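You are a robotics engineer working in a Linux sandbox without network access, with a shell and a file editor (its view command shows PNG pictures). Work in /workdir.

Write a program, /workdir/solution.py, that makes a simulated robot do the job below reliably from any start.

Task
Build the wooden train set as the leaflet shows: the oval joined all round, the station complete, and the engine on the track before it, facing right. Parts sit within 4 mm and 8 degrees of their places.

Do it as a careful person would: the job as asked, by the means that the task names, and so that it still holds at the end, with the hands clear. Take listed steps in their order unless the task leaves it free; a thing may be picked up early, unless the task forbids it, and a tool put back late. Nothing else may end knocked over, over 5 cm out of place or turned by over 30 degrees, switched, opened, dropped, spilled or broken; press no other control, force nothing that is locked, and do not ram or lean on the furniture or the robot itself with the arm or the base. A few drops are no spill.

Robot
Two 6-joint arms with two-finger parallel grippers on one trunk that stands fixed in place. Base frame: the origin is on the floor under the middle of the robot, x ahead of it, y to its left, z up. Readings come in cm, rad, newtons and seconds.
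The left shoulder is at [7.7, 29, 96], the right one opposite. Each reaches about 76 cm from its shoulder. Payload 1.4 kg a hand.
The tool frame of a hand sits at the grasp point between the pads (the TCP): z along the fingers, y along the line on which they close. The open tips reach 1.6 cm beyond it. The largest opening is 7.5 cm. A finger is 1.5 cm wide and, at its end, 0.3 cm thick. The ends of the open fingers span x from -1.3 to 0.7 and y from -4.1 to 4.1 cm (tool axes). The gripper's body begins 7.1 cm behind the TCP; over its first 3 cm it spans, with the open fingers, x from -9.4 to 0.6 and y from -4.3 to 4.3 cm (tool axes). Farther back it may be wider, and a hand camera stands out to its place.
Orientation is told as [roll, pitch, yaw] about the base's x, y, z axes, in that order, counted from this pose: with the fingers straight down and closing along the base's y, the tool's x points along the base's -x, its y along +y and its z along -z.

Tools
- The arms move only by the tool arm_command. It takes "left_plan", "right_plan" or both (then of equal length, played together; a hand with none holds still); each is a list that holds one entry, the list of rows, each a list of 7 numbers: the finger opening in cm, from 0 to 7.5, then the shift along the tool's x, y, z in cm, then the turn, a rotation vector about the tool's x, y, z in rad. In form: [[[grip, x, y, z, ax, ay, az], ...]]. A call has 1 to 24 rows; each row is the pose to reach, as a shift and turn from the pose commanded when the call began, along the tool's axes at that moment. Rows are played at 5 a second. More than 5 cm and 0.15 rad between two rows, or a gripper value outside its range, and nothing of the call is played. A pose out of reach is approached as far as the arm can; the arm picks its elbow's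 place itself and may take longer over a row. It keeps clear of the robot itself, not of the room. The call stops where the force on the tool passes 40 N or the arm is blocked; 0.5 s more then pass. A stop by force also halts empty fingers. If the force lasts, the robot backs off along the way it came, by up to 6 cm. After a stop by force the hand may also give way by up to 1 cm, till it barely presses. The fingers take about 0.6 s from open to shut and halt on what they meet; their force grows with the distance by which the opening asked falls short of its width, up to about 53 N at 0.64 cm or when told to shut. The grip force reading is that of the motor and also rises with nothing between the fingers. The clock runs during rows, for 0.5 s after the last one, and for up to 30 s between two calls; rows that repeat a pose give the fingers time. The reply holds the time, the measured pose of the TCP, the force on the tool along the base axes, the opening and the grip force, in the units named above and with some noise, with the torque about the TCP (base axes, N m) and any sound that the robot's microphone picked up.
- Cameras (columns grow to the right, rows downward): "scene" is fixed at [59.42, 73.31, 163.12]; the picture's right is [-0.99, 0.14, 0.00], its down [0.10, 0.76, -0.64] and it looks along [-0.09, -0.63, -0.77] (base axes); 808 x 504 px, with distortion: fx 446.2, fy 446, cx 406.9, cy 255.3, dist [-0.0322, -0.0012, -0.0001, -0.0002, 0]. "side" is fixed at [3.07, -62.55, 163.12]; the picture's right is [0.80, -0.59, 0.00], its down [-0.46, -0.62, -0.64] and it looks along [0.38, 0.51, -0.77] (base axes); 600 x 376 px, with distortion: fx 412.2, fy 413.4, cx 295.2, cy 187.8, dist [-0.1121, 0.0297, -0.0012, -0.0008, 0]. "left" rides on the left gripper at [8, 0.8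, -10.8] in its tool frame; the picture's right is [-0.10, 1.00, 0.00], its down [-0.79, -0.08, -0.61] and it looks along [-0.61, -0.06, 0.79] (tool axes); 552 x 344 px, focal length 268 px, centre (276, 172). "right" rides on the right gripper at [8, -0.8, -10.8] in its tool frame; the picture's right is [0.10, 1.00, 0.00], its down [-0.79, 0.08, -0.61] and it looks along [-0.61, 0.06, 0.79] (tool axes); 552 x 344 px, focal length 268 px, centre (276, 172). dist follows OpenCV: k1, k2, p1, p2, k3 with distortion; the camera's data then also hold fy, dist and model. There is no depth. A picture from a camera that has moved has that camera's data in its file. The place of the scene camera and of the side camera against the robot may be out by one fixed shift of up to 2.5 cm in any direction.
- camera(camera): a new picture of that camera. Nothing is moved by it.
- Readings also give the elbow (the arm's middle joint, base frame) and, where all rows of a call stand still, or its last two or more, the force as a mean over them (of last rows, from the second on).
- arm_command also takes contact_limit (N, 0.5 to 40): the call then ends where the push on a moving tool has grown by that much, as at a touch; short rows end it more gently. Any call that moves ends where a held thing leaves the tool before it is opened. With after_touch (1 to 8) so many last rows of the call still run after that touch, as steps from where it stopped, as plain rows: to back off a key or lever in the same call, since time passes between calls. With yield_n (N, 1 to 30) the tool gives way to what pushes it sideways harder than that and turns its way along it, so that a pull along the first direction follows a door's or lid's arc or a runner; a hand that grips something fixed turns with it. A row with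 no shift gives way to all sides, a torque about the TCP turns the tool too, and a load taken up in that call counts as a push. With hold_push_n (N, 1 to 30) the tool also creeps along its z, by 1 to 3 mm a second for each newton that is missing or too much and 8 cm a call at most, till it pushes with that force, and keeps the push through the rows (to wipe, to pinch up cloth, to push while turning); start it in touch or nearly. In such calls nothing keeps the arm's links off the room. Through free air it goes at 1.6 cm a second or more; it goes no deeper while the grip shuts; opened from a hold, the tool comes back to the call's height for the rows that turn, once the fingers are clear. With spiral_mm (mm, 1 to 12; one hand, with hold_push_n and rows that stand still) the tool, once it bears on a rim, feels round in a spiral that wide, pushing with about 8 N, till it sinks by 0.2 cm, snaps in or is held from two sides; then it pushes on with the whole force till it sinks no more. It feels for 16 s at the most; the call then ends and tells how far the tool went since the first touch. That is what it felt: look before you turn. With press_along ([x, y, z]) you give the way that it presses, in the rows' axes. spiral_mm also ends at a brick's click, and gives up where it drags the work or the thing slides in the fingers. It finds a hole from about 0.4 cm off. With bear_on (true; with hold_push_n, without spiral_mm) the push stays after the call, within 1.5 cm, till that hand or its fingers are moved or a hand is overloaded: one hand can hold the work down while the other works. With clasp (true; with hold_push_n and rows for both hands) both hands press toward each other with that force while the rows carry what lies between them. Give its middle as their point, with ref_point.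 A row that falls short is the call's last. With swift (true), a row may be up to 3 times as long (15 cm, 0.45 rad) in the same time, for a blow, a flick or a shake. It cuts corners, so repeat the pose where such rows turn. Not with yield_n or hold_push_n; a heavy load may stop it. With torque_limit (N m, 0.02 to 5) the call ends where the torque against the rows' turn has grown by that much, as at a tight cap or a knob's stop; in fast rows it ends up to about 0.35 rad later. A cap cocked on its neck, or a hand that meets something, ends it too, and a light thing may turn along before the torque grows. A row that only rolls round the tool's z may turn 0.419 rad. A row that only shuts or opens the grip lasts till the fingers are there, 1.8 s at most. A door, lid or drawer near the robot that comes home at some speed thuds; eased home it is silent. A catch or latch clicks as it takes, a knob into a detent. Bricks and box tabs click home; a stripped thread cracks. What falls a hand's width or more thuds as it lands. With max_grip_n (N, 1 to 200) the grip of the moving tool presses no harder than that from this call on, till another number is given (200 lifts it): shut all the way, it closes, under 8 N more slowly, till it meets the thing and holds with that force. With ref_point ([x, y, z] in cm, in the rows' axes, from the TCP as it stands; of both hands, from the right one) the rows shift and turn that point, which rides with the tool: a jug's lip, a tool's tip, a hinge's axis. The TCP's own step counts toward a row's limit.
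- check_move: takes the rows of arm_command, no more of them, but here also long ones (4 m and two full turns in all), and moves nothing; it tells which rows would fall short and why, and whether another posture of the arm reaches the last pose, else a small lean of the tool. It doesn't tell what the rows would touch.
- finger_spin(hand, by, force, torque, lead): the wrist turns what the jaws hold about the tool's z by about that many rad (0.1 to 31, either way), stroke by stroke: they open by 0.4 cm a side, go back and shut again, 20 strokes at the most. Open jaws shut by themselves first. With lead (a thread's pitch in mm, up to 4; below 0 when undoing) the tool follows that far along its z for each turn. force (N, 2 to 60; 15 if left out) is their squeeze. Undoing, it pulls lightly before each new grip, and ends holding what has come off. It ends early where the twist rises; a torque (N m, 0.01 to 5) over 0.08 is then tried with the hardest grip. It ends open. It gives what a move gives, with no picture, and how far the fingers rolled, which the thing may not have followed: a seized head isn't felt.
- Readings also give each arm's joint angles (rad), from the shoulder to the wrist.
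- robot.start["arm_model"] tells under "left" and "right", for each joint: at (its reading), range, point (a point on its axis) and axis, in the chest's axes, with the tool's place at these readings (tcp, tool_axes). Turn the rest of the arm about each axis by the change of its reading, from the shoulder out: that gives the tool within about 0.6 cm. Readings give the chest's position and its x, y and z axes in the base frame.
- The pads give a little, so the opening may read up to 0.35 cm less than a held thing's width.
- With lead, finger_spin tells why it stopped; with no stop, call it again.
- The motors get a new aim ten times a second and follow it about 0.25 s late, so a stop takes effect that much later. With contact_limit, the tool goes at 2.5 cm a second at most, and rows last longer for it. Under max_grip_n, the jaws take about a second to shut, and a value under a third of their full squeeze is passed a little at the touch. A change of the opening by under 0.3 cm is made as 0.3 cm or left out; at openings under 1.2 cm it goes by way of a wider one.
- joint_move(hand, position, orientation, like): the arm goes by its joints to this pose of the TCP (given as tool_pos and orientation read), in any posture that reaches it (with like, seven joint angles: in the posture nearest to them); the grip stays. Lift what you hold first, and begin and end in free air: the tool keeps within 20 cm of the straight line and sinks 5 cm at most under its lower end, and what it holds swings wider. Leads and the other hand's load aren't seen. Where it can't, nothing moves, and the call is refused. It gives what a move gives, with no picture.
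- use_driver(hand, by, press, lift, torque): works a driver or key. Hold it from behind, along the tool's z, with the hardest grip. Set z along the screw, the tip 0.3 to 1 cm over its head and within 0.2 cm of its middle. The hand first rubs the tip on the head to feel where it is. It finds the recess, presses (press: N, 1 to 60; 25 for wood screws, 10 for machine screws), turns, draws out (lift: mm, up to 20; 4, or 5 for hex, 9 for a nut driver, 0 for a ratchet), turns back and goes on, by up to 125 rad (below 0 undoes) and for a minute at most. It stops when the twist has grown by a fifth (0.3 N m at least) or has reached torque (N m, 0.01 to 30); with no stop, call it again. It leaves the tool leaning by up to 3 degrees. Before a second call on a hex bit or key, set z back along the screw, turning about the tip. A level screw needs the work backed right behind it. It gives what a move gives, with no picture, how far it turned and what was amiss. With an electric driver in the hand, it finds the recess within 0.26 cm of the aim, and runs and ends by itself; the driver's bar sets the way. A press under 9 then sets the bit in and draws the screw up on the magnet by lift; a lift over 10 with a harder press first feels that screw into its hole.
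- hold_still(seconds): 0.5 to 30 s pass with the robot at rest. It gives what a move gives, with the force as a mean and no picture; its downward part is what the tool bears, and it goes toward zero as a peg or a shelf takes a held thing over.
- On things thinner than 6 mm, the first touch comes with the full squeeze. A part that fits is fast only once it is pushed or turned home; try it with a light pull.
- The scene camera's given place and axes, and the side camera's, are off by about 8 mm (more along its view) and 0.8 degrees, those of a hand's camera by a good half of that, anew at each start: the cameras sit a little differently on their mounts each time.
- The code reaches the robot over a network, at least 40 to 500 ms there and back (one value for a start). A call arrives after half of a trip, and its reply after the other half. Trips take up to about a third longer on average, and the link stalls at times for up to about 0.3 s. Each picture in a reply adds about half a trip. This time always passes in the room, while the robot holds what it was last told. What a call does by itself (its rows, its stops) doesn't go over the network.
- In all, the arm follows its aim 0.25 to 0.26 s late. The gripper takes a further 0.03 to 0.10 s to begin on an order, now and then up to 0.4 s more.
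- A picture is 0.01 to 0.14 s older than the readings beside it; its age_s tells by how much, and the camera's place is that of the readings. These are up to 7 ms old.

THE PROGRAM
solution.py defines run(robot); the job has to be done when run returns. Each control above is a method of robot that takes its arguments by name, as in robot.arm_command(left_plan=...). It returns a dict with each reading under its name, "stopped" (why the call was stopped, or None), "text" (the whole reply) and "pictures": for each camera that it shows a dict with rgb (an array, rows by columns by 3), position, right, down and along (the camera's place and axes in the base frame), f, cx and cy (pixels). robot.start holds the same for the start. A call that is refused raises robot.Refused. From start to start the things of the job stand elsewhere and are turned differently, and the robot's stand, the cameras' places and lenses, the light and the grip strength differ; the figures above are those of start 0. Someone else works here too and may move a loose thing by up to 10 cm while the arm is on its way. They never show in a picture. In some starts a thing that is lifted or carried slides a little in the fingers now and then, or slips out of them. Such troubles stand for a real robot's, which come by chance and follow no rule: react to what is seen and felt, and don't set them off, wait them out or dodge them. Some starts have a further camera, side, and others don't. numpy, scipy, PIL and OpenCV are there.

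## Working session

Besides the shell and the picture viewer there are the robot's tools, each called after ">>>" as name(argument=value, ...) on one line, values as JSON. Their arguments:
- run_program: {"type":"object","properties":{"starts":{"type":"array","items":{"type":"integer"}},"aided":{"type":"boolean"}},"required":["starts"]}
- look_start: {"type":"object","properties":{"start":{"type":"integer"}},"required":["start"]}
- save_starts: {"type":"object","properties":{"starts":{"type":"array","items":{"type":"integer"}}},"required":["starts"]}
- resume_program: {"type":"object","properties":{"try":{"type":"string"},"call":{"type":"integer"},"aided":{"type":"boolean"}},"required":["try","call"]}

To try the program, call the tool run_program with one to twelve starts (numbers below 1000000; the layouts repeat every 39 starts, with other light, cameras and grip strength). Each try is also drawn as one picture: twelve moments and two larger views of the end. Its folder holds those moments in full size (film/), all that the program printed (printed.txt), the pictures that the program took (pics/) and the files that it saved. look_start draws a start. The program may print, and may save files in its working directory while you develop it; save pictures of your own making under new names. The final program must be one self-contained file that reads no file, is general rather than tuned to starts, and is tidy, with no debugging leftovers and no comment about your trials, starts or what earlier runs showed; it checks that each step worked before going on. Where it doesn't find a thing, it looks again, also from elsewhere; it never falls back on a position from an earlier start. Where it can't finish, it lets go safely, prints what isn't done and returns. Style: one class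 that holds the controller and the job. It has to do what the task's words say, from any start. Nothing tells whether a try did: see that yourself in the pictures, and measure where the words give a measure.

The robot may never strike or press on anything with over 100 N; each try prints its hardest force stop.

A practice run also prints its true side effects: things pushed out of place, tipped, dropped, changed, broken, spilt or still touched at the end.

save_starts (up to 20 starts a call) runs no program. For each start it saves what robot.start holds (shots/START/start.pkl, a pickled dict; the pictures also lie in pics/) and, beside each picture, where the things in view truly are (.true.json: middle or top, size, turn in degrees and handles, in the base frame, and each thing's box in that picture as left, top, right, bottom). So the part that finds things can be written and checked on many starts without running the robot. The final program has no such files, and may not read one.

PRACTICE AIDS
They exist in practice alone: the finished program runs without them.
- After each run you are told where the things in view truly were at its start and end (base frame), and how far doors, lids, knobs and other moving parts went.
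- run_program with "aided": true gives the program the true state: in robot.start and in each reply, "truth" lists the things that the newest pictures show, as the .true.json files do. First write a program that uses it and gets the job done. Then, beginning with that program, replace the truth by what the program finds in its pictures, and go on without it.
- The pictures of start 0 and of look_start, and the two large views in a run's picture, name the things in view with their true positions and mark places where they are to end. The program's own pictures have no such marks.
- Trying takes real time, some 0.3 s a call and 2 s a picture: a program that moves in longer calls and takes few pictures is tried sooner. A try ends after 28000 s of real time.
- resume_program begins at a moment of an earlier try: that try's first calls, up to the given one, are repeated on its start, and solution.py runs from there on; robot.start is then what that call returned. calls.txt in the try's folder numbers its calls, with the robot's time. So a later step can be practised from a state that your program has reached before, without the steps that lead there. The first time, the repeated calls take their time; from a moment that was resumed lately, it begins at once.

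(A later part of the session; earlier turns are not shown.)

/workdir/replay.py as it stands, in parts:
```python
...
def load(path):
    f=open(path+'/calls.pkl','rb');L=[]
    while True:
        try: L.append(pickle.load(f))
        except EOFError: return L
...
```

```bash
cd /workdir && sed -n 381,742p src/60_work*
```

```text
                best = Record(cost=costs.min(), arm=arm, way=way, tool=tools[costs.argmin()])
                best.hook = spots[costs.argmin()] == 0  # dev
        return best

    def drag(self, part):
        """Draws a part that no grip reaches to an easier place."""
        plan, planned = self.plan_drag(part), part.pose.copy()
        self.say("drag", part.kind, plan.cost, plan.cost < 99 and (plan.way, plan.hook))  # dev
        if plan.cost == np.inf:
            self.forget(part)
            raise RuntimeError(f"the {part.kind} is out of reach")
        arm, touch = plan.arm, inverse(part.pose) @ plan.tool
        self.grip(arm, 0.0)
        self.travel(arm, shift(z=HOVER) @ plan.tool)
        self.sight(arm, part, roughly=True)
        self.confirm(part, planned)
        for height, pace in ((0.8, 1.0), (-0.7, 0.3)):
            self.glide(arm, shift(z=height) @ part.pose @ touch, pace)
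        self.glide(arm, shift(*plan.way - (0, 0, 0.7)) @ part.pose @ touch, 0.2)
        self.glide(arm, shift(z=HOVER) @ self.tool(arm), 0.4)
        self.forget(part)
        self.inspect(carry(planned, [part.shape.centre])[0] + 0.7 * plan.way)

    def insert(self, arm, step):
        """Steers the held part into the mouth of its seat. Where it lands on the rim, it is lifted
        again and set on anew, after some tries all round the seat."""
        part, lead, aside = arm.held, np.zeros(2), np.zeros(2)

        def seat():
            return nearest_alike(part.shape, self.seat(step), part.pose)

        def over(height):
            return self.holding_at(arm, shift(*lead + aside, max(step.entry + height, -0.15)) @ seat())

        def lower(*heights):
            tools = np.array([over(height) for height in heights])
            self.follow(arm, self.reachable(arm, tools), 0.2)
            self.jostle(part)

        def below(height):
            self.note("peck", arm, part, seat())  # dev
            return misfit(part.shape, part.pose, seat()).height < height

        self.glide(arm, over(0.6))
        self.sight(arm, part)
        self.note("hover", arm, part, seat())  # dev
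        for attempt in range(12):
            aside = 0.11 * (attempt > 3) * turn(2, 2.4 * attempt)[:2, 0]
            lower(0.35, 0.2, -0.1, -0.4, -0.65)
            self.sight(arm, part, roughly=True)
            if below(max(step.entry - 0.3, step.entry / 2)):
                if step.track:
                    return self.settle(arm, step)
                lower(-0.9, -step.entry - 0.05)
                self.look(arm, False)
                if below(0.15 + step.entry / 4):
                    return None
            if step.entry == HOLE_DEPTH and misfit(part.shape, part.pose, seat()).side < 0.3:
                self.feel_rim(part)
            lead = np.clip(lead + 0.4 * (aside + (seat() - part.pose)[:2, 3]), -0.25, 0.25)
        raise RuntimeError(f"the {part.kind} does not go into its seat")

    def feel_rim(self, part):
        """Takes in that a dowel stands on the rim of its hole, which tells how deep it is in the
        picture."""
        station, ray = self.occupants[0], part.pose[:3, 3] - self.camera(self.holder(part))[:3, 3]
        if station:
            self.covariance[np.ix_(part.rows[3:], part.rows[3:])] += 0.01 ** 2 * np.outer(ray, ray)
            twists = np.eye(STATES)[part.rows[5:]] - np.eye(STATES)[station.rows[5:]]
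            gap = PLATFORM_TOP - 0.05 - (inverse(station.pose) @ part.pose)[2, 3:]
            information = np.linalg.inv(variances(0.08))
            self.measure(twists, 0, information, information @ gap)

    def settle(self, arm, step):
        """Shifts the held piece of track within its joints to just where the leaflet has it."""
        part, lead = arm.held, np.zeros(2)
        for attempt in range(5):
            closing = step is OVAL[-1] and not self.tallies["touch", step.index]
            goal = self.seat(step) if closing else self.site @ step.pose
            off = misfit(part.shape, part.pose, goal)
            self.note("settle", arm, part, goal)  # dev
            if off.side < 0.08 + 0.015 * attempt and off.height < 0.3:
                break
            lead += 0.5 * (goal - part.pose)[:2, 3] * (attempt > 0)
            self.glide(arm, self.holding_at(arm, shift(*lead, 0.12) @ goal), 0.5)
            self.jostle(part)
            self.sight(arm, part)

    # ---------------------------------------------------------------------------------- the steps

    def choose_site(self):
        """Picks the place for the station, facing the robot, at which the oval is easiest to lay."""
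        walls = [(widen(self.walls, 1.5), np.inf)]
        others = self.standing([part for part in self.parts.values() if part.kind != "station"])
        sites = [self.edge @ flat(max(4.0, 24 - self.edge[0, 3]) + x, y, -PI / 2)
                 for x in (0, 2) for y in range(-6, 7, 2)]
        costs = np.zeros(len(sites))
        for step in OVAL:
            shape, poses = step.shape, np.array(sites) @ step.pose
            plain = shape.grasps[0]
            easiest = np.min([self.tool_costs(arm, poses[:, None] @ plain.grips, plain.opening, walls,
                                              plain.costs) for arm in self.arms], (0, 2))
            taken = clearance(widen(others, 1.5), poses, shape.sole) < 0
            costs += np.minimum(easiest, 20) + 0.3 * taken
        self.site = sites[costs.argmin()]
        self.take_stock()

    def take_stock(self):
        """Finds the part that sits in the seat of each step. Once the station stands on its site,
        the site goes with it."""
        for step in STEPS:
            goals, before = [self.site @ step.pose], self.occupants[step.index - 1]
            if step.track and before:
                goals.append(joined(step.kind, before.kind, before.pose))
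            reach, twist = (3.5, 0.15) if not step.index else (1.2, 0.2) if step.track else (0.6, 0.7)
            self.occupants[step.index] = None
            for part, goal in product(self.parts.values(), goals):
                if part.shape is step.shape and not self.holder(part):
                    off = misfit(part.shape, part.pose, goal)
                    if (off.side < reach and off.yaw < twist and off.tilt < 0.12
                            and off.height < max(0.18, 0.3 * step.entry)):
                        self.occupants[step.index] = part
            if self.occupants[0]:
                self.site = self.occupants[0].pose

    def loose(self):
        seated = {part.slot for part in self.occupants if part}
        return [part for part in self.parts.values() if part.slot not in seated]

    def seat(self, step):
        """Where the part of a step goes in, by what is known now of the parts that it joins."""
        pose = self.site @ step.pose
        if step.track:
            before, after = (self.occupants[(step.index + way) % len(OVAL)] for way in (-1, 1))
            pose = joined(step.kind, before.kind, before.pose, ENTRY_SLACK) if before else pose
            if after:
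                ends = np.array([(pose @ joint_centre(step.kind, sign))[:3, 3] for sign in (-1, 1)])
                socket = after.pose @ joint_centre(after.kind, -1) @ shift(-JOINT_SLACK)
                pose = laid_on(ends, np.array([ends[0], socket[:3, 3]])) @ pose
        elif step.kind == "roof":
            posts = [self.occupants[other.index] for other in STEPS if other.kind == "post"]
            if all(posts):
                tops = np.array([carry(post.pose, [[0, 0, 6.0]])[0] for post in posts])
                pose = laid_on(carry(self.site, np.c_[POST_HOLES, [0, 0]]), tops) @ pose
        return pose

    def put_aside(self, part, depth=0):
        """Takes a loose part out of the way, after whatever is in its own way."""
        goals = np.vstack([alike(step.shape, self.site @ step.pose) for step in STEPS
                           if step.kind == part.kind and not self.occupants[step.index]]
                          or [[self.site]])
        plan = self.plan_stopover(part, goals, self.obstacles(part), part.kind != "station")
        self.say("aside", part.kind, part.pose[:2, 3], plan.cost)  # dev
        if plan.cost == np.inf and not self.holder(part):
            return self.drag(part)
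        if plan.cost == np.inf or depth > 2:
            raise RuntimeError(f"the {part.kind} cannot be put aside")
        blocker = None if plan.arm.held else self.blocker(plan)
        return self.put_aside(blocker, depth + 1) if blocker else self.set_down(plan)

    def choose_plan(self, step, parts):
        """The easiest way for one of some parts into a seat: direct, or by way of a stopover."""
        goals, obstacles = alike(step.shape, self.seat(step)), map(self.obstacles, parts)
        choices = list(zip(parts, obstacles))
        plan = min((self.plan(part, goals, around) for part, around in choices),
                   key=lambda plan: plan.cost)
        plan.direct = True
        for part, around in choices if plan.cost > 2.5 else ():
            detour = self.plan_stopover(part, goals, around, False)
            if detour.cost + 0.5 * plan.direct < plan.cost:
                plan, detour.direct = detour, False
        return plan

    def work_on(self, step):
        """Does a step, or the next thing that is needed for it."""
        held = [arm.held for arm in self.arms if arm.held]
        if held and held[0].kind != step.kind:
            return self.put_aside(held[0])
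        parts = held or [part for part in self.loose() if part.kind == step.kind]
        if not parts or not held and step.kind in self.missing() and not self.tallies["search", step.index]:
            self.tallies["search", step.index] = 1
            self.search()
            if not parts and step.kind in self.missing():
                raise RuntimeError(f"the {step.kind} is not to be found")
            return None
        for part in parts:
            if part.shape is not step.shape:
                return self.put_aside(part)
        if step.kind == "signal" and not held:
            self.find_front(parts[0])
        squatters = self.squatters(step.shape, [self.seat(step)], 1.75 if step.index < 10 else 0)
        squatters.sort(key=lambda part: part.kind == step.kind)
        if squatters and (held or len(squatters) > 1 or squatters[0].kind != step.kind):
            return self.put_aside((held + squatters)[0])
        plan = self.choose_plan(step, squatters or parts)
        self.say("step", step.index, step.kind, plan.part.pose[:2, 3], plan.cost, plan.direct, plan.cost < 99 and plan.way.skew)  # dev
        if plan.cost == np.inf:
            return self.put_aside(plan.part)
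        arm, blocker = plan.arm, self.blocker(plan)
        if blocker:
            return self.put_aside(arm.held or blocker)
        if not plan.direct or not step.index:
            return self.set_down(plan)
        self.take(plan)
        self.travel(arm, self.holding_at(arm, shift(z=step.entry + 2.2) @ plan.goal))
        self.look(arm)
        if self.occupants[step.index] or self.squatters(step.shape, [self.seat(step)], 0):
            raise RuntimeError(f"the seat of the {step.kind} is taken")
        self.insert(arm, step)
        self.release(arm, step)
        self.note("after", arm, plan.part, nearest_alike(step.shape, self.site @ step.pose, plan.part.pose))  # dev
        return None

    def stray(self):
        """The step whose piece of track has strayed farthest from its place, if it is too far."""
        worst, chosen = STRAY, None
        for step, part in zip(OVAL[1:], self.occupants[1:]):
            if part and self.tallies["touch", step.index] < 2:
                off = misfit(part.shape, part.pose, self.site @ step.pose)
                way = off.side + 0.05 if step is OVAL[-2] and not self.occupants[9] else off.middle
                if way > worst:
                    worst, chosen = way, step
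        return chosen

    def touch_up(self, step):
        """Grips a piece of track where it lies and shifts it back to its place."""
        part = self.occupants[step.index]
        self.tallies["touch", step.index] += 1
        plan = self.plan(part, part.pose[None], self.obstacles(part))
        self.say("touch up", step.index, plan.cost)  # dev
        if plan.cost < BLOCKED:
            self.pick(plan)
            self.sight(plan.arm, part)
            self.settle(plan.arm, step)
            self.release(plan.arm, step)

    def doubtful(self, step):
        """A point that needs a closer look before work goes on: the seat of a step that was done
        before, a part that was seen just once or not since it was let go, or a loose one that does
        not seem to stand on the table."""
        if step and self.tallies["done", step.index] and self.tallies["doubt", step.index] < 2:
            self.tallies["doubt", step.index] += 1
            return (self.site @ step.pose)[:3, 3]
        afloat = [part.slot for part in self.loose() if not part.resting]
        for part in list(self.parts.values()):
            if (part.sightings < 2 or part.slot in afloat) and part.doubts < 2:
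                part.doubts += 1
                return carry(part.pose, [part.shape.centre])[0]
            if part.sightings < 2:
                self.forget(part)
        return None

    def review(self):
        """Looks over the whole oval, from both ends and from the front."""
        for x in (-12, 12):
            self.inspect(carry(self.site, [(x, 10, 0)])[0])
        signal = next((part for part in self.occupants if part and part.kind == "signal"), None)
        if signal:
            self.inspect(carry(signal.pose, [RED_LAMP])[0], -1.6 * self.site[:3, 1])

    def advance(self):
        """Does the next thing that is needed. Tells whether all is done and checked."""
        if self.site is None:
            self.survey()
        self.take_stock()
        step = next((step for step in STEPS if not self.occupants[step.index]), None)
        free = not any(arm.held for arm in self.arms)
        stage = step.index if step else len(STEPS)
        for index in range(stage):
            self.tallies["done", index], self.tallies["doubt", index] = 1, 0
        count, point = len(self.parts), self.doubtful(step) if free else None
        if point is not None:
            self.say("doubt", stage, point)  # dev
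            self.inspect(point)
        elif len(self.parts) < count:
            return False
        elif free and stage in (len(OVAL), len(STEPS)) and not self.tallies["review", stage]:
            self.tallies["review", stage] = 1
            self.review()
            self.report()  # dev
        elif free and stage >= len(OVAL) - 1 and self.stray():
            self.tallies["review", len(STEPS)] = 0
            self.touch_up(self.stray())
        elif step:
            self.tallies["review", len(STEPS)] = 0
            self.work_on(step)
        elif not free:
            self.put_aside(next(arm.held for arm in self.arms if arm.held))
        else:
            return True
        return False

    def recover(self):
        """Brings both arms into a known state after something went wrong."""
        for arm in self.arms:
            if not arm.held and arm.opening == 0 and arm.width > 0.5:
                self.grip(arm, min(arm.width + 1.1, FULL_OPENING))
            tips = carry(self.tool(arm), [[0, 0, TIP]])[0, 2]
            if tips > 15 and not arm.held:
                continue
            arm.snags.append(arm.joints)
            place = arm.held and arm.held.pose[:3, 3] * [1, 1, 0]
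            self.glide(arm, shift(z=2.0 if arm.held else max(2, 10 - tips)) @ self.tool(arm))
            self.jump(arm, arm.joints)
            if arm.held and arm.width < arm.firm - 0.8:
                self.say("lost", arm.held.kind, place)  # dev
                self.forget(arm.held)
                arm.held = None
                self.inspect(place)
            else:
                self.look(arm)

    def attempt(self, action, *arguments):
        """Runs an action; tells whether it went through, and what it gave."""
        try:
            return True, action(*arguments)
        except (RuntimeError, self.robot.Refused) as trouble:
            print("Setback:", trouble)
            return False, None

    def lower_here(self, arm):
        """Sets the held part on whatever is under it."""
        gap = clearance(self.standing(), arm.held.pose, arm.held.shape.points)
        self.glide(arm, shift(z=-gap) @ self.tool(arm), 0.3)
        self.release(arm)

    def wind_up(self):
        """Empties the hands, takes them clear, and tells what is not done."""
        for arm in self.arms:
            if arm.held and not self.attempt(self.put_aside, arm.held)[0]:
                self.attempt(self.recover)
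            if arm.held:
                self.attempt(self.lower_here, arm)
        for arm in self.arms:
            if not self.attempt(self.park, arm)[0]:
                self.attempt(self.recover)
        undone = [step.kind for step in STEPS if not self.occupants[step.index]]
        print("Not in place: " + ", ".join(undone) if undone else "The train set is built.")

    def carry_on(self):
        """Works through the leaflet till it is done, or till setbacks come with no progress."""
        setbacks = record = 0
        for _ in range(200):
            self.save()  # dev
            through, done = self.attempt(self.advance)
            if not through:
                setbacks += 1
                any(self.attempt(self.recover)[0] for _ in range(3))
            if sum(map(bool, self.occupants)) > record:
                setbacks, record = 0, sum(map(bool, self.occupants))
            if done or setbacks > 7:
                break
        self.wind_up()

    def build(self):
        for arm in self.arms:
            self.find_mount(arm)
        self.carry_on()


def run(robot):
    TrainBuilder(robot).build()
```

```bash
cd /workdir && cat cl.py lv.py lw.py replay.py dev/rec.py dev/log.py dev/main.py dev/drop.py ed.py; ls runs/036_start29 | head -20
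```

```text
# cl.py run a b : list calls with aim vs reading
from replay import *
r=glob.glob('runs/'+sys.argv[1]+'*')[0];L=load(r);off=int(open(r+'/off').read()) if os.path.exists(r+'/off') else 0
np.set_printoptions(precision=2,suppress=True,linewidth=170)
for n in range(int(sys.argv[2]),int(sys.argv[3])+1):
    name,kw,rep=L[n-off]
    if name=='camera': print(n,'cam',kw['camera']);continue
    h=kw.get('hand') or [k[:-5] for k in kw if k.endswith('_plan')][0]
    last=np.array(kw[h+'_plan'][0][-1]) if name=='arm_command' else ''
    print(n,name[:5],h[0],len(kw[h+'_plan'][0]) if name=='arm_command' else '',last,'pos',rep[h+'_tool_pos'],'F',rep[h+'_wrist_force'],'q',np.delete(rep[h+'_joint angles'],2),rep['stopped'] or '', rep['text'][:150] if len(sys.argv)>4 else '')
# lv.py run n1 n2 ... : montage of overlay looks (nearest at or before)
import sys,glob,cv2
from mont import mont
r=glob.glob('runs/'+sys.argv[1]+'*')[0];fs=sorted(glob.glob(r+'/L*.jpg'));ims=[];lab=[]
for a in sys.argv[2:]:
    if '-' in a: lo,hi=map(int,a.split('-'));sel=[f for f in fs if lo<=int(f[-8:-4])<=hi]
    else: sel=[[f for f in fs if int(f[-8:-4])<=int(a)][-1]]
    for f in sel: ims.append(cv2.imread(f)[:,:,::-1]);lab.append(f[-8:-4])
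n=len(ims);mont(ims,1 if n==1 else 2 if n<=4 else 3,s=1 if n==1 else .66 if n<=4 else .45,label=lab)
# lw.py run:n ... : montage of overlay looks from several runs (nearest at or before)
import sys,glob,cv2
from mont import mont
ims=[];lab=[]
for a in sys.argv[1:]:
    r,ns=a.split(':');fs=sorted(glob.glob(glob.glob('runs/'+r)[0]+'/L*.jpg'))
    for n in ns.split(','):
        f=[f for f in fs if int(f[-8:-4])<=int(n)][-1];ims.append(cv2.imread(f)[:,:,::-1]);lab.append(r[9:]+':'+f[-8:-4])
n=len(ims);mont(ims,1 if n==1 else 2 if n<=4 else 3,s=1 if n==1 else .66 if n<=4 else .45,label=lab)
from dv import *
def load(path):
    f=open(path+'/calls.pkl','rb');L=[]
    while True:
        try: L.append(pickle.load(f))
        except EOFError: return L
class Fake:
    class Refused(Exception): pass
    def __init__(s,path): s.L=load(path);s.start=s.L[0][2];s.i=0
    def __getattr__(s,name):
        def call(**kw):
            s.i+=1;n,k,r=s.L[s.i];assert n==name,(n,name,s.i);return r
        return call
def overlay(b,v,flip=True):
    im=(255*np.clip(v.colour/255,0,1)**.8).astype('u1')
    for p in b.parts.values():
        if depth(v,p.pose[:3,3])<4: continue
        px=project(v,model_edges(v,p.shape,p.pose)[0]);col=(255,0,255) if p.seen==b.looks else (0,255,255)
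        for q in np.rint(px).astype(int):
            if 0<=q[0]<552 and 0<=q[1]<344: im[q[1],q[0]]=col
    return im[::-1,::-1]
import zlib,glob,os
def state(path):
    b=TrainBuilder(None);b.__dict__.update(pickle.loads(zlib.decompress(open(path,'rb').read())))
    for p in b.parts.values(): p.shape=(TOPPLED if p.shape is True or hasattr(p.shape,'upright') else MODELS)[p.kind]
    return b
class Stop(Exception): pass
def upto(run,n):
    """builder replayed to just before call n (needs unchanged decisions)"""
    r=glob.glob('/workdir/runs/'+run+'*')[0];S=[f for f in sorted(glob.glob(r+'/S*.pkl')) if int(f[-8:-4])<n][-1]
    b=state(S);L=load(r);n0=int(S[-8:-4]);off=int(open(r+'/off').read()) if os.path.exists(r+'/off') else 0
    class F:
        Refused=Stop;i=n0
        def __getattr__(s,name):
            def call(**kw):
                s.i+=1
                if s.i==n: raise Stop
                k,_,rep=L[s.i-off];assert k==name,(k,name,s.i);return rep
            return call
    b.robot=F();b.note=b.say=b.save=lambda *a:None
    try: b.carry_on()
    except Stop: pass
    return b,L[n-off][2]
_L={}
def snap(run,n):
    """builder just before look n, ready for b.look(arm)"""
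    r=glob.glob('/workdir/runs/'+run+'*')[0]
    if r not in _L: _L.clear();_L[r]=load(r)
    off=int(open(r+'/off').read()) if os.path.exists(r+'/off') else 0
    _,kw,rep=_L[r][n-off];b=TrainBuilder(Record(camera=lambda **k:rep));b.__dict__.update(pickle.load(open(r+'/K%04d.pkl'%n,'rb')))
    for p in b.parts.values(): p.shape=(TOPPLED if p.shape is True or hasattr(p.shape,'upright') else MODELS)[p.kind]
    for a in b.arms: a.held=b.parts.get(a.held)
    for p in b.parts.values(): p.lamps=float(np.max(p.lamps))
    if b.site is not None:
        b.take_stock()
        for i in range(max([0]+[k+1 for k,p in enumerate(b.occupants) if p])): b.tallies['done',i]=1
    b.note=b.say=lambda *a:None
    return b,b.arms[kw['camera']=='right'],rep['pictures'][kw['camera']]
import pickle, time, sys, zlib
class Rec:
    """records every call"""
    def __init__(s, robot):
        s.r=robot; s.Refused=robot.Refused; s.start=robot.start; s.f=open('calls.pkl','wb'); s.n=0; s.t=0; s.truth=robot.start.get('truth'); s.last=robot.start
        st=dict(robot.start); st['pictures']={k:v for k,v in st['pictures'].items() if k in ('left','right')}
        pickle.dump(('start',{},st),s.f)
    def __getattr__(s,name):
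        def call(**kw):
            r=getattr(s.r,name)(**kw); s.n+=1; s.t=r.get('time_s',s.t); s.truth=r.get('truth',s.truth)
            if 'time_s' in r: s.last=r
            pickle.dump((name,kw,r),s.f); s.f.flush(); return r
        return call
import traceback
np.set_printoptions(precision=2,suppress=True,linewidth=170)
class Dev(TrainBuilder):
    def note(s,tag,arm,part,goal):
        g=twist_to(part.pose,goal)
        print(f'  [{s.robot.n}] {tag} {part.kind} {arm.name[0]} d={(g[3:]*10).round(1)} rot={np.degrees(g[:3]).round(1)} q={part.quality:.2f} w={arm.width}')
    def say(s,*a): print(f'[{s.robot.n} t={s.robot.t:.0f}]',*[round(x,2) if isinstance(x,float) else x for x in a])
    def look(s,arm,widely=True):
        d=dict(arms=[Record(**{**a.__dict__,'view':None,'held':a.held and a.held.slot}) for a in s.arms],parts={k:Record(**{**p.__dict__,'shape':hasattr(p.shape,'upright')}) for k,p in s.parts.items()},covariance=s.covariance,looks=s.looks,site=s.site,walls=None)
        open(f'K{s.robot.n+1:04d}.pkl','wb').write(pickle.dumps(d))
        v=super().look(arm,widely)
        im=(255*np.clip(v.colour/255,0,1)**.8).astype('u1');im=cv2.resize(im,None,fx=2,fy=2,interpolation=cv2.INTER_CUBIC)
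        for p in s.parts.values():
            if depth(v,p.pose[:3,3])<4: continue
            px=project(v,model_edges(v,p.shape,p.pose)[0])*2+.5;col=(255,0,255) if p.seen==s.looks else (0,255,255)
            for q in np.rint(px).astype(int):
                if 0<=q[0]<1103 and 0<=q[1]<687: im[q[1]:q[1]+2,q[0]:q[0]+2]=col
        cv2.imwrite(f'L{s.robot.n:04d}.jpg',im[::-1,::-1,::-1],[cv2.IMWRITE_JPEG_QUALITY,85])
        return v
    def save(s):
        d={k:v for k,v in s.__dict__.items() if k!='robot' and not callable(v)}
        open(f'S{s.robot.n:04d}.pkl','wb').write(zlib.compress(pickle.dumps(d),1))
    def load(s,path):
        s.__dict__.update(pickle.loads(zlib.decompress(open(path,'rb').read())))
        for p in s.parts.values(): p.shape=(TOPPLED if p.shape is True or hasattr(p.shape,'upright') else MODELS)[p.kind];p.__dict__.setdefault('doubts',0);p.__dict__.setdefault('missed',-1)
        s.__dict__.setdefault('losses',[])
        s.robot.n=int(path[-8:-4]);open('off','w').write(str(s.robot.n))
    def report(s):
        out=[]
        for st in STEPS:
            p=s.occupants[st.index]
            if p:
                m=misfit(p.shape,p.pose,s.site@st.pose);out.append('%s %.1f/%.1f/%.0f'%(st.kind[:3],m.middle*10,m.height*10,np.degrees(m.yaw)))
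            else: out.append(st.kind.upper())
        s.say('END',', '.join(out))
def run(robot):
    import contextlib
    b=Dev(Rec(robot));cv2.setNumThreads(1)
    with open('log.txt','w',buffering=1) as f, contextlib.redirect_stdout(f):
        try:
            if robot.start['time_s']>0: b.load(open('/workdir/resume.txt').read().strip());b.carry_on()
            else: b.build()
        except Exception: traceback.print_exc(file=sys.stdout)
        b.save()
        if b.site is not None: b.report()
    L=open('log.txt').read().splitlines()
    print(sum('Setback' in l for l in L),'retries;',L[-2][:100] if 'Error' in L[-2] else '',L[-1][:330])
class Dev(Dev):
    """lets parts fall, to practise finding them again"""
    DROPS={11:(14,32,3,.5,.3),12:(2,8,5,.6,-.5),13:(-20,30,3,.6,.8),14:(-1,19.5,4,.5,1.2),15:(26,16,3,.5,-.6)}
    def insert(s,arm,step):
        if step.index in s.DROPS and not s.tallies['drop',step.index]:
            s.tallies['drop',step.index]=1;x,y,z,tilt,yaw=s.DROPS[step.index]
            p=carry(s.site,[(x,y,z)])[0];T=s.holding_at(arm,shift(*p)@turn(2,yaw)@turn(1,-tilt)@turn(2,-yaw+yaw_of(arm.held.pose)))
            s.travel(arm,T);s.say('DROP',step.kind,p);s.grip(arm,5.5);s.robot.hold_still(seconds=2);s.grip(arm,0.0)
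            raise RuntimeError('dropped on purpose')
        return super().insert(arm,step)
class F:
    def __init__(s,n):
        import glob;s.p=glob.glob('/workdir/src/'+n+'*')[0];s.s=open(s.p).read()
    def rep(s,a,b):
        assert s.s.count(a)==1,(s.s.count(a),a);s.s=s.s.replace(a,b);open(s.p,'w').write(s.s);return s
    def between(s,a,b,new):
        """replace from the start of a up to the start of b"""
        assert s.s.count(a)==1,(s.s.count(a),a);i=s.s.index(a);j=s.s.index(b,i+1) if b else len(s.s);s.s=s.s[:i]+new+s.s[j:];open(s.p,'w').write(s.s);return s
K0005.pkl
K0007.pkl
K0009.pkl
K0011.pkl
K0013.pkl
K0015.pkl
K0018.pkl
K0020.pkl
K0022.pkl
K0024.pkl
K0026.pkl
K0028.pkl
K0030.pkl
K0033.pkl
K0036.pkl
K0038.pkl
K0041.pkl
K0044.pkl
K0046.pkl
K0048.pkl
```

```bash
cd /workdir && grep -n '' runs/036_start29/log.txt | awk -F: '{print}' | grep -v '  \[' | sed -n '1,400p' | grep -n 'Setback' | head -20; python3 cl.py 036_start29 340 390
```

```text
46:119:Setback: the curve is not where it was expected
47:120:Setback: the right arm was stopped: stopped in row 1 (right hand): the force on the tool passed its limit at 40 N (the readings are from after the stop); the commanded pose is now the measured one
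48:121:Setback: the right arm was stopped: stopped in row 5 (right hand): the force on the tool passed its limit at 40 N (the readings are from after the stop); the commanded pose is now the measured one
49:122:Setback: the right arm was stopped: stopped in row 4 (right hand): the force on the tool passed its limit at 40 N (the readings are from after the stop); the commanded pose is now the measured one
54:129:Setback: the right arm was stopped: stopped in row 4 (right hand): the held thing left the tool; the commanded pose is now the measured one
55:130:Setback: the right arm was stopped: None
56:131:Setback: the right arm was stopped: stopped in row 3 (right hand): the force on the tool passed its limit at 40 N (the readings are from after the stop); the commanded pose is now the measured one
62:141:Setback: the curve is not where it was expected
64:143:Setback: the fingers do not get round the curve
340 arm_c l 5 [ 0.    0.    0.16  1.2  -0.    0.   -0.  ] pos [32.29, 10.68, 76.0] F [-0.9, -1.4, 0.9] q [ 0.75  0.55  2.08  0.57  1.54 -1.78]  
341 cam left
342 arm_c l 1 [ 0.    0.25 -0.01  0.44 -0.01 -0.01 -0.01] pos [32.31, 10.78, 75.57] F [-3.8, 0.6, 1.7] q [ 0.75  0.55  2.1   0.54  1.54 -1.78]  
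343 cam left
344 arm_c l 1 [ 0.    0.07  0.27 -0.17 -0.    0.    0.  ] pos [32.47, 10.75, 75.48] F [-3.6, 1.7, 1.2] q [ 0.74  0.56  2.09  0.55  1.53 -1.78]  
345 cam left
346 arm_c l 2 [ 5.06  0.   -0.    0.   -0.    0.   -0.  ] pos [32.46, 10.74, 75.51] F [-0.6, 0.4, 0.5] q [ 0.74  0.56  2.09  0.55  1.53 -1.78]  
347 arm_c l 2 [ 5.06 -0.06  0.05 -2.85 -0.01 -0.   -0.  ] pos [32.6, 10.65, 78.11] F [0.4, 0.2, -2.1] q [ 0.74  0.48  2.07  0.64  1.53 -1.78]  
348 cam left
349 arm_c l 20 [  5.06  11.29 -27.24 -15.48  -0.07  -0.01  -2.26] pos [27.12, 39.33, 93.98] F [-1.4, -1.4, -2.1] q [-0.31 -0.01  1.99  1.16  1.57 -0.58]  
350 arm_c l 3 [ 5.06  2.31  1.04 -0.85 -0.   -0.   -0.26] pos [25.0, 40.87, 94.92] F [0.4, -0.9, -0.7] q [-0.43 -0.04  1.99  1.2   1.57 -0.44]  
351 arm_c r 16 [  5.4  -33.92   7.68  12.35  -0.1   -0.17  -1.47] pos [62.27, -33.66, 84.47] F [-12.2, 0.1, -1.9] q [-0.04  1.22  0.45  1.27  1.4  -1.51]  
352 cam right
353 arm_c r 4 [ 5.4  -0.51 -2.51 -2.85  0.12 -0.   -0.02] pos [61.87, -33.74, 80.99] F [7.4, -0.3, -1.2] q [-0.04  1.25  0.51  1.21  1.4  -1.51] stopped in row 1 (right hand): the force on the tool passed its limit at 40 N (the readings are from after the stop); the commanded pose is now the measured one 
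354 arm_c r 6 [ 5.4  -0.75  0.67 -4.61 -0.02  0.    0.  ] pos [62.54, -33.72, 83.54] F [3.0, -1.2, -1.4] q [-0.04  1.22  0.5   1.22  1.4  -1.51] stopped in row 5 (right hand): the force on the tool passed its limit at 40 N (the readings are from after the stop); the commanded pose is now the measured one 
355 arm_c r 5 [ 5.4  -0.35  0.51 -2.26 -0.02  0.    0.  ] pos [62.22, -33.64, 84.71] F [11.7, -1.6, -0.7] q [-0.04  1.2   0.48  1.26  1.4  -1.51] stopped in row 4 (right hand): the force on the tool passed its limit at 40 N (the readings are from after the stop); the commanded pose is now the measured one 
356 arm_c r 19 [ 5.4  -0.89 13.1  -5.59  0.02  0.27  2.24] pos [48.73, -32.33, 88.44] F [-1.1, 0.4, 0.9] q [-0.14  0.78  1.13  1.21  1.5   0.61]  
357 cam right
358 arm_c r 19 [ 5.4  -1.14  3.69  0.74  0.24  0.03 -2.2 ] pos [51.83, -30.66, 87.62] F [2.4, -0.7, 0.8] q [ 0.13  0.77  1.2   1.12  1.7  -1.33]  
359 cam right
360 arm_c r 20 [ 5.4  -3.35 -4.29 -2.52  0.08 -0.18  2.22] pos [56.41, -27.44, 90.45] F [1.4, -0.1, 0.6] q [0.04 0.92 0.78 1.22 1.72 0.79]  
361 arm_c r 2 [ 5.4 -0.  -0.   0.   0.   0.   0. ] pos [56.41, -27.44, 90.44] F [1.6, 0.6, 0.2] q [0.04 0.92 0.78 1.22 1.72 0.79]  
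362 cam right
363 arm_c r 20 [ 5.4  -6.81 -3.49  6.4  -0.23  0.08 -2.42] pos [61.62, -35.44, 86.13] F [-12.6, 1.2, -2.1] q [-0.02  1.17  0.51  1.3   1.58 -1.69]  
364 arm_c r 4 [ 5.4  -0.09 -0.13 -0.04  0.01  0.    0.  ] pos [61.44, -35.32, 85.61] F [5.3, -0.1, -0.3] q [-0.02  1.18  0.51  1.31  1.58 -1.69]  
365 cam right
366 arm_c r 6 [ 5.4  -0.06  0.08  7.04 -0.01 -0.01  0.  ] pos [61.42, -35.3, 79.9] F [1.6, 0.6, 1.9] q [-0.02  1.22  0.64  1.16  1.57 -1.69]  
367 cam right
368 arm_c r 5 [ 5.4  -0.01  0.31  0.69 -0.01  0.   -0.  ] pos [60.31, -35.29, 77.68] F [4.3, 0.7, 0.0] q [-0.02  1.23  0.7   1.12  1.57 -1.69]  
369 arm_c r 4 [ 5.4   0.01 -0.13 -0.28  0.    0.    0.  ] pos [60.76, -35.27, 78.49] F [-4.0, 0.0, 0.6] q [-0.02  1.23  0.68  1.13  1.57 -1.69]  
370 arm_c r 4 [ 5.4   0.01  0.06  0.12 -0.   -0.    0.  ] pos [60.62, -35.3, 78.26] F [2.4, 0.7, 0.4] q [-0.02  1.23  0.68  1.13  1.57 -1.69]  
371 arm_c r 4 [ 5.4   0.    0.14  1.35 -0.   -0.    0.  ] pos [60.57, -35.31, 76.92] F [1.8, 0.1, -0.3] q [-0.02  1.24  0.71  1.1   1.57 -1.69]  
372 arm_c r 4 [ 5.4   0.03 -0.14 -0.17  0.    0.    0.  ] pos [60.72, -35.28, 77.01] F [-1.0, 0.4, -0.5] q [-0.02  1.24  0.71  1.09  1.57 -1.69]  
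373 arm_c r 4 [ 5.4  -0.02  0.06  0.01 -0.   -0.    0.  ] pos [60.72, -35.28, 77.01] F [-1.3, -0.8, -0.3] q [-0.02  1.24  0.71  1.09  1.57 -1.69]  
374 arm_c r 2 [ 0. -0.  0.  0. -0. -0.  0.] pos [60.78, -35.35, 77.07] F [3.5, 0.0, 0.3] q [-0.02  1.24  0.7   1.09  1.57 -1.69]  
375 arm_c r 6 [ 0.    0.22 -0.91 -4.46  0.03  0.    0.  ] pos [61.08, -35.48, 80.74] F [-0.7, 0.9, -1.0] q [-0.02  1.21  0.64  1.18  1.57 -1.69]  
376 cam right
377 arm_c r 9 [ 0.   -1.99  6.79  1.4  -0.02  0.    0.3 ] pos [60.26, -35.51, 86.6] F [-8.8, 0.1, -1.4] q [-0.02  1.13  0.56  1.32  1.57 -1.63] stopped in row 4 (right hand): the held thing left the tool; the commanded pose is now the measured one 
378 arm_c r 4 [ 0.   -0.03  0.49 -1.07 -0.03 -0.    0.  ] pos [63.01, -35.48, 88.48] F [-19.0, 0.3, -5.0] q [-0.02  1.15  0.47  1.27  1.57 -1.63]  
379 arm_c r 4 [ 0.   -0.03  0.44 -1.7  -0.02 -0.    0.  ] pos [63.05, -35.5, 85.33] F [6.1, 0.1, -0.1] q [-0.02  1.19  0.5   1.22  1.57 -1.63] stopped in row 3 (right hand): the force on the tool passed its limit at 40 N (the readings are from after the stop); the commanded pose is now the measured one 
380 arm_c r 4 [ 0.   -0.04  0.57 -1.08 -0.03 -0.    0.  ] pos [62.89, -35.5, 88.43] F [-5.6, 0.4, -2.7] q [-0.02  1.15  0.47  1.27  1.57 -1.63]  
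381 joint r   pos [62.59, -35.53, 86.86] F [5.6, -0.2, -0.9] q [-0.02  1.17  0.49  1.26  1.57 -1.63]  
382 arm_c r 10 [ 0.   -8.15  7.35 -1.25 -0.01 -0.16  1.04] pos [55.56, -27.95, 87.84] F [6.7, -0.4, 1.8] q [ 0.04  0.78  1.15  0.89  1.45 -0.52]  
383 cam right
384 arm_c r 13 [ 0.   -0.87  0.97  1.61  0.18  0.12  0.94] pos [55.84, -26.13, 86.63] F [-3.2, -0.7, -0.7] q [0.06 0.96 0.85 1.12 1.63 0.43]  
385 cam right
386 arm_c r 17 [  0.    -2.84 -11.65  -0.56  -0.37  -0.08  -1.9 ] pos [53.92, -37.84, 86.94] F [3.3, -0.8, 0.5] q [-0.17  0.84  1.05  1.21  1.3  -1.73]  
387 cam right
388 arm_c r 17 [  5.4  -15.42  21.39   5.51   0.21   0.18   1.91] pos [33.13, -21.41, 84.16] F [0.7, -1.0, 2.2] q [0.22 0.26 2.1  0.72 1.56 0.58]  
389 cam right
390 arm_c r 3 [ 5.4   0.26 -0.5   6.53  0.01 -0.    0.01] pos [33.07, -21.62, 77.68] F [-0.9, -0.3, 2.0] q [0.21 0.42 2.19 0.46 1.57 0.57]  
```

```bash
cd /workdir && cat > t39.py <<'E'
from replay import *
for r in sorted(glob.glob('runs/03*')+glob.glob('runs/02[5-9]*')):
    if not os.path.exists(r+'/calls.pkl'): continue
    L=load(r);lo=[]
    for n,(name,kw,rep) in enumerate(L):
        if name!='arm_command': continue
        h=[k[:-5] for k in kw if k.endswith('_plan')][0];q=np.delete(rep[h+'_joint angles'],2)
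        if rep['stopped'] and 'left the tool' not in rep['stopped']: print(r[5:],n,h[0],'elbow',q[2],rep[h+'_tool_pos'],rep['stopped'][:80])
        elif q[2]<0.62: lo.append('%.2f@%d'%(q[2],rep[h+'_tool_pos'][2]-74))
    if lo: print(r[5:],'low elbows',len(lo),sorted(lo)[:12])
E
python3 t39.py 2>&1 | cut -c1-200; du -sh runs; df -h . | tail -1
```

```text
025_start4 low elbows 1 ['0.55@9']
027_start40 low elbows 5 ['0.48@14', '0.50@14', '0.53@17', '0.60@14', '0.61@13']
027_start43 low elbows 4 ['0.48@17', '0.56@15', '0.58@9', '0.61@13']
027_start61 low elbows 4 ['0.47@10', '0.55@10', '0.56@10', '0.60@13']
027_start75 35 l elbow 1.637 [36.5, 9.19, 77.05] stopped in row 1 (left hand): the force on the tool passed its limit at 40 N (th
030_start44 low elbows 1 ['0.58@15']
031_start44 24 l elbow 0.414 [50.27, 44.25, 76.34] stopped in row 2 (left hand): the force on the tool passed its limit at 52 N (th
031_start44 low elbows 3 ['0.45@1', '0.45@1', '0.46@1']
032_start0 low elbows 13 ['0.43@5', '0.44@8', '0.44@8', '0.45@2', '0.46@1', '0.46@2', '0.46@4', '0.50@4', '0.60@13', '0.61@12', '0.61@19', '0.61@19']
032_start12 low elbows 6 ['0.48@9', '0.51@9', '0.58@10', '0.59@8', '0.60@8', '0.60@9']
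032_start13 low elbows 23 ['0.45@10', '0.45@11', '0.45@9', '0.46@8', '0.47@10', '0.47@10', '0.49@9', '0.49@9', '0.49@9', '0.53@10', '0.53@3', '0.54@3']
032_start16 low elbows 4 ['0.39@9', '0.49@10', '0.58@4', '0.61@9']
033_start13 low elbows 15 ['0.40@8', '0.42@3', '0.43@2', '0.43@2', '0.43@3', '0.44@3', '0.45@2', '0.45@4', '0.46@2', '0.50@2', '0.53@3', '0.53@3']
035_start18 low elbows 2 ['0.55@10', '0.55@10']
035_start19 low elbows 12 ['0.42@11', '0.43@9', '0.48@10', '0.51@2', '0.52@4', '0.54@10', '0.54@2', '0.54@9', '0.54@9', '0.59@1', '0.59@1', '0.61@9']
035_start20 low elbows 2 ['0.58@10', '0.58@10']
035_start21 low elbows 2 ['0.43@9', '0.59@5']
035_start22 low elbows 2 ['0.60@7', '0.61@11']
036_start26 low elbows 3 ['0.56@12', '0.58@16', '0.61@15']
036_start27 low elbows 7 ['0.51@4', '0.57@1', '0.59@5', '0.59@5', '0.60@1', '0.60@3', '0.61@2']
036_start28 low elbows 1 ['0.60@10']
036_start29 353 r elbow 0.513 [61.87, -33.74, 80.99] stopped in row 1 (right hand): the force on the tool passed its limit at 40 N (t
036_start29 354 r elbow 0.496 [62.54, -33.72, 83.54] stopped in row 5 (right hand): the force on the tool passed its limit at 40 N (t
036_start29 355 r elbow 0.48 [62.22, -33.64, 84.71] stopped in row 4 (right hand): the force on the tool passed its limit at 40 N (t
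036_start29 379 r elbow 0.501 [63.05, -35.5, 85.33] stopped in row 3 (right hand): the force on the tool passed its limit at 40 N (t
036_start29 low elbows 9 ['0.45@10', '0.47@14', '0.47@14', '0.51@11', '0.51@12', '0.51@12', '0.56@11', '0.56@12', '0.57@10']
036_start30 low elbows 4 ['0.47@14', '0.53@14', '0.57@12', '0.59@18']
18G	runs
/dev/vda        252G   20G   62G  24% /
```

```bash
cd /workdir && grep -v 'search \[' runs/036_start30/log.txt | grep -v '^  \[.*\(peck\|settle\|hover\|grip\)' | sed -n '/step 10/,$p' | cut -c1-150 | head -90
```

```text
[383 t=541] step 10 engine [34.21 40.38] 1.3 False 0.0
  [393] lifted engine l d=[ 1.6 -0.2  1.4] rot=[ 0.2 -0.4  0.2] q=0.92 w=2.7
  [396] down engine l d=[-2.7  0.1  0.1] rot=[-0.1  0.3 -0.1] q=0.92 w=2.7
[399 t=563] step 10 engine [33.95 40.34] 0.95 True 0.0
  [409] lifted engine l d=[0.  0.8 0.3] rot=[ 0.2 -0.1 -0.4] q=0.97 w=2.7
  [421] after engine l d=[ 0.2 -0.6 -0. ] rot=[ 0.3 -0.1 -0. ] q=0.81 w=3.81
[421 t=595] step 11 signal [ 40.41 -34.83] 0.41 True 0.0
Setback: the signal is not where it was expected
Setback: the signal is not to be found
[511 t=777] doubt 11 [ 45.79 -35.66   0.75]
[513 t=782] aside signal [ 42.4  -34.74] 8.26
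  [523] lifted signal r d=[ 0.9 -0.2  0.3] rot=[ 0.   0.4 -0.3] q=0.98 w=1.36
  [526] down signal r d=[-0.   0.6 -0.5] rot=[ 0.4 -0.1  0.1] q=1.00 w=1.36
[529 t=804] aside signal [ 42.51 -36.83] 2.5
  [539] lifted signal r d=[0.4 1.2 0.6] rot=[ 0.5 -0.4  0.2] q=1.00 w=1.4
  [542] down signal r d=[-0.7 -1.1 -2.2] rot=[ 0.   0.2 -0.2] q=0.98 w=1.4
[547 t=834] lamps 2.01
[547 t=834] step 11 signal [ 40.98 -40.16] 0.42 True 0.0
  [556] lifted signal r d=[-0.8  0.2  0.1] rot=[ 0.3  0.3 -0.4] q=0.94 w=1.4
  [567] after signal r d=[-0.   0.1 -0. ] rot=[0.5 0.1 0.4] q=0.86 w=2.51
[567 t=859] step 12 tree [51.86 39.73] 0.41 True 0.0
  [579] lifted tree l d=[0.3 0.7 0.3] rot=[ 0.7 -0.4  0.2] q=0.92 w=3.01
  [593] after tree l d=[-0.2  0.  -0. ] rot=[-0.1 -0.1 -0. ] q=0.75 w=4.12
[593 t=897] step 13 tree [ 46.17 -23.66] 0.37 True 0.0
  [606] lifted tree r d=[ 0.1  0.5 -0.4] rot=[0.3 0.  0.2] q=0.97 w=3.01
  [617] after tree r d=[-0.2 -0.2 -0. ] rot=[0.2 0.5 0. ] q=0.87 w=4.12
[617 t=929] step 14 post [ 48.65 -29.64] 0.49 True 0.0
  [627] lifted post r d=[-0.3  0.7  0.5] rot=[ 0.4  0.4 -0.1] q=1.00 w=1.36
  [639] after post r d=[-0.1 -0.2  0. ] rot=[0.1 0.1 0. ] q=0.98 w=2.45
[639 t=958] step 15 post [ 51.43 -35.52] 0.45 True 0.0
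  [648] lifted post r d=[0.  1.1 0.9] rot=[0.2 0.1 0. ] q=1.00 w=1.36
  [660] after post r d=[-0.1  0.  -0. ] rot=[-0.1 -0.3 -0. ] q=0.96 w=2.45
[660 t=986] step 16 roof [49.23 25.87] 0.43 True 0.0
  [670] lifted roof l d=[-0.3  0.2  0.9] rot=[0.  0.3 0. ] q=0.97 w=4.12
  [681] after roof l d=[-1.   0.1  0.2] rot=[ 0.4  0.6 -0. ] q=1.00 w=5.21
[689 t=1036] END sta 0.0/0.0/0, cur 0.7/0.1/1, cur 1.3/-0.1/0, cur 1.7/-0.1/0, cur 1.5/0.0/0, str 1.0/0.0/0, cur 0.4/0.0/0, cur 0.9/0.0/0, cur 0.8/0.1
[689 t=1036] doubt 14 [31.85  8.75  0.5 ]
[691 t=1040] doubt 14 [31.85  8.75  0.5 ]
[747 t=1166] doubt 14 [61.97  6.45  0.75]
[750 t=1175] doubt 14 [32.12 70.24  3.  ]
[752 t=1180] aside post [61.39  9.44] inf
[752 t=1180] drag post inf False
Setback: the post is out of reach
Setback: the post is not to be found
[817 t=1324] aside post [61.84  6.13] inf
[817 t=1324] drag post inf False
Setback: the post is out of reach
[840 t=1374] doubt 14 [64.34 69.29  0.75]
[843 t=1381] doubt 14 [64.34 69.29  0.75]
[845 t=1384] doubt 14 [ 64.77 -12.86   0.75]
[848 t=1393] doubt 14 [ 64.78 -12.87   0.75]
[850 t=1398] aside post [ 65.27 -16.08] inf
[850 t=1398] drag post inf False
Setback: the post is out of reach
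Setback: the post is not to be found
[917 t=1545] aside post [62.39  3.57] inf
[917 t=1545] drag post inf False
Setback: the post is out of reach
Setback: the post is not to be found
[984 t=1690] aside post [ 65.16 -15.53] inf
[984 t=1690] drag post inf False
Setback: the post is out of reach
Not in place: post, post
[988 t=1699] END sta 0.0/0.0/0, cur 0.8/0.1/1, cur 1.2/-0.1/0, cur 1.6/-0.1/0, cur 1.3/0.0/0, str 0.8/0.0/0, cur 0.3/0.1/0, cur 0.7/0.0/0, cur 0.5/0.0
```

```bash
cd /workdir && python3 lv.py 036_start30 681 685 687 689 691 693 && cp v/a.png v/b.png && python3 lv.py 036_start30 11 20 22 24 423 425
```

```text
(no output)
```

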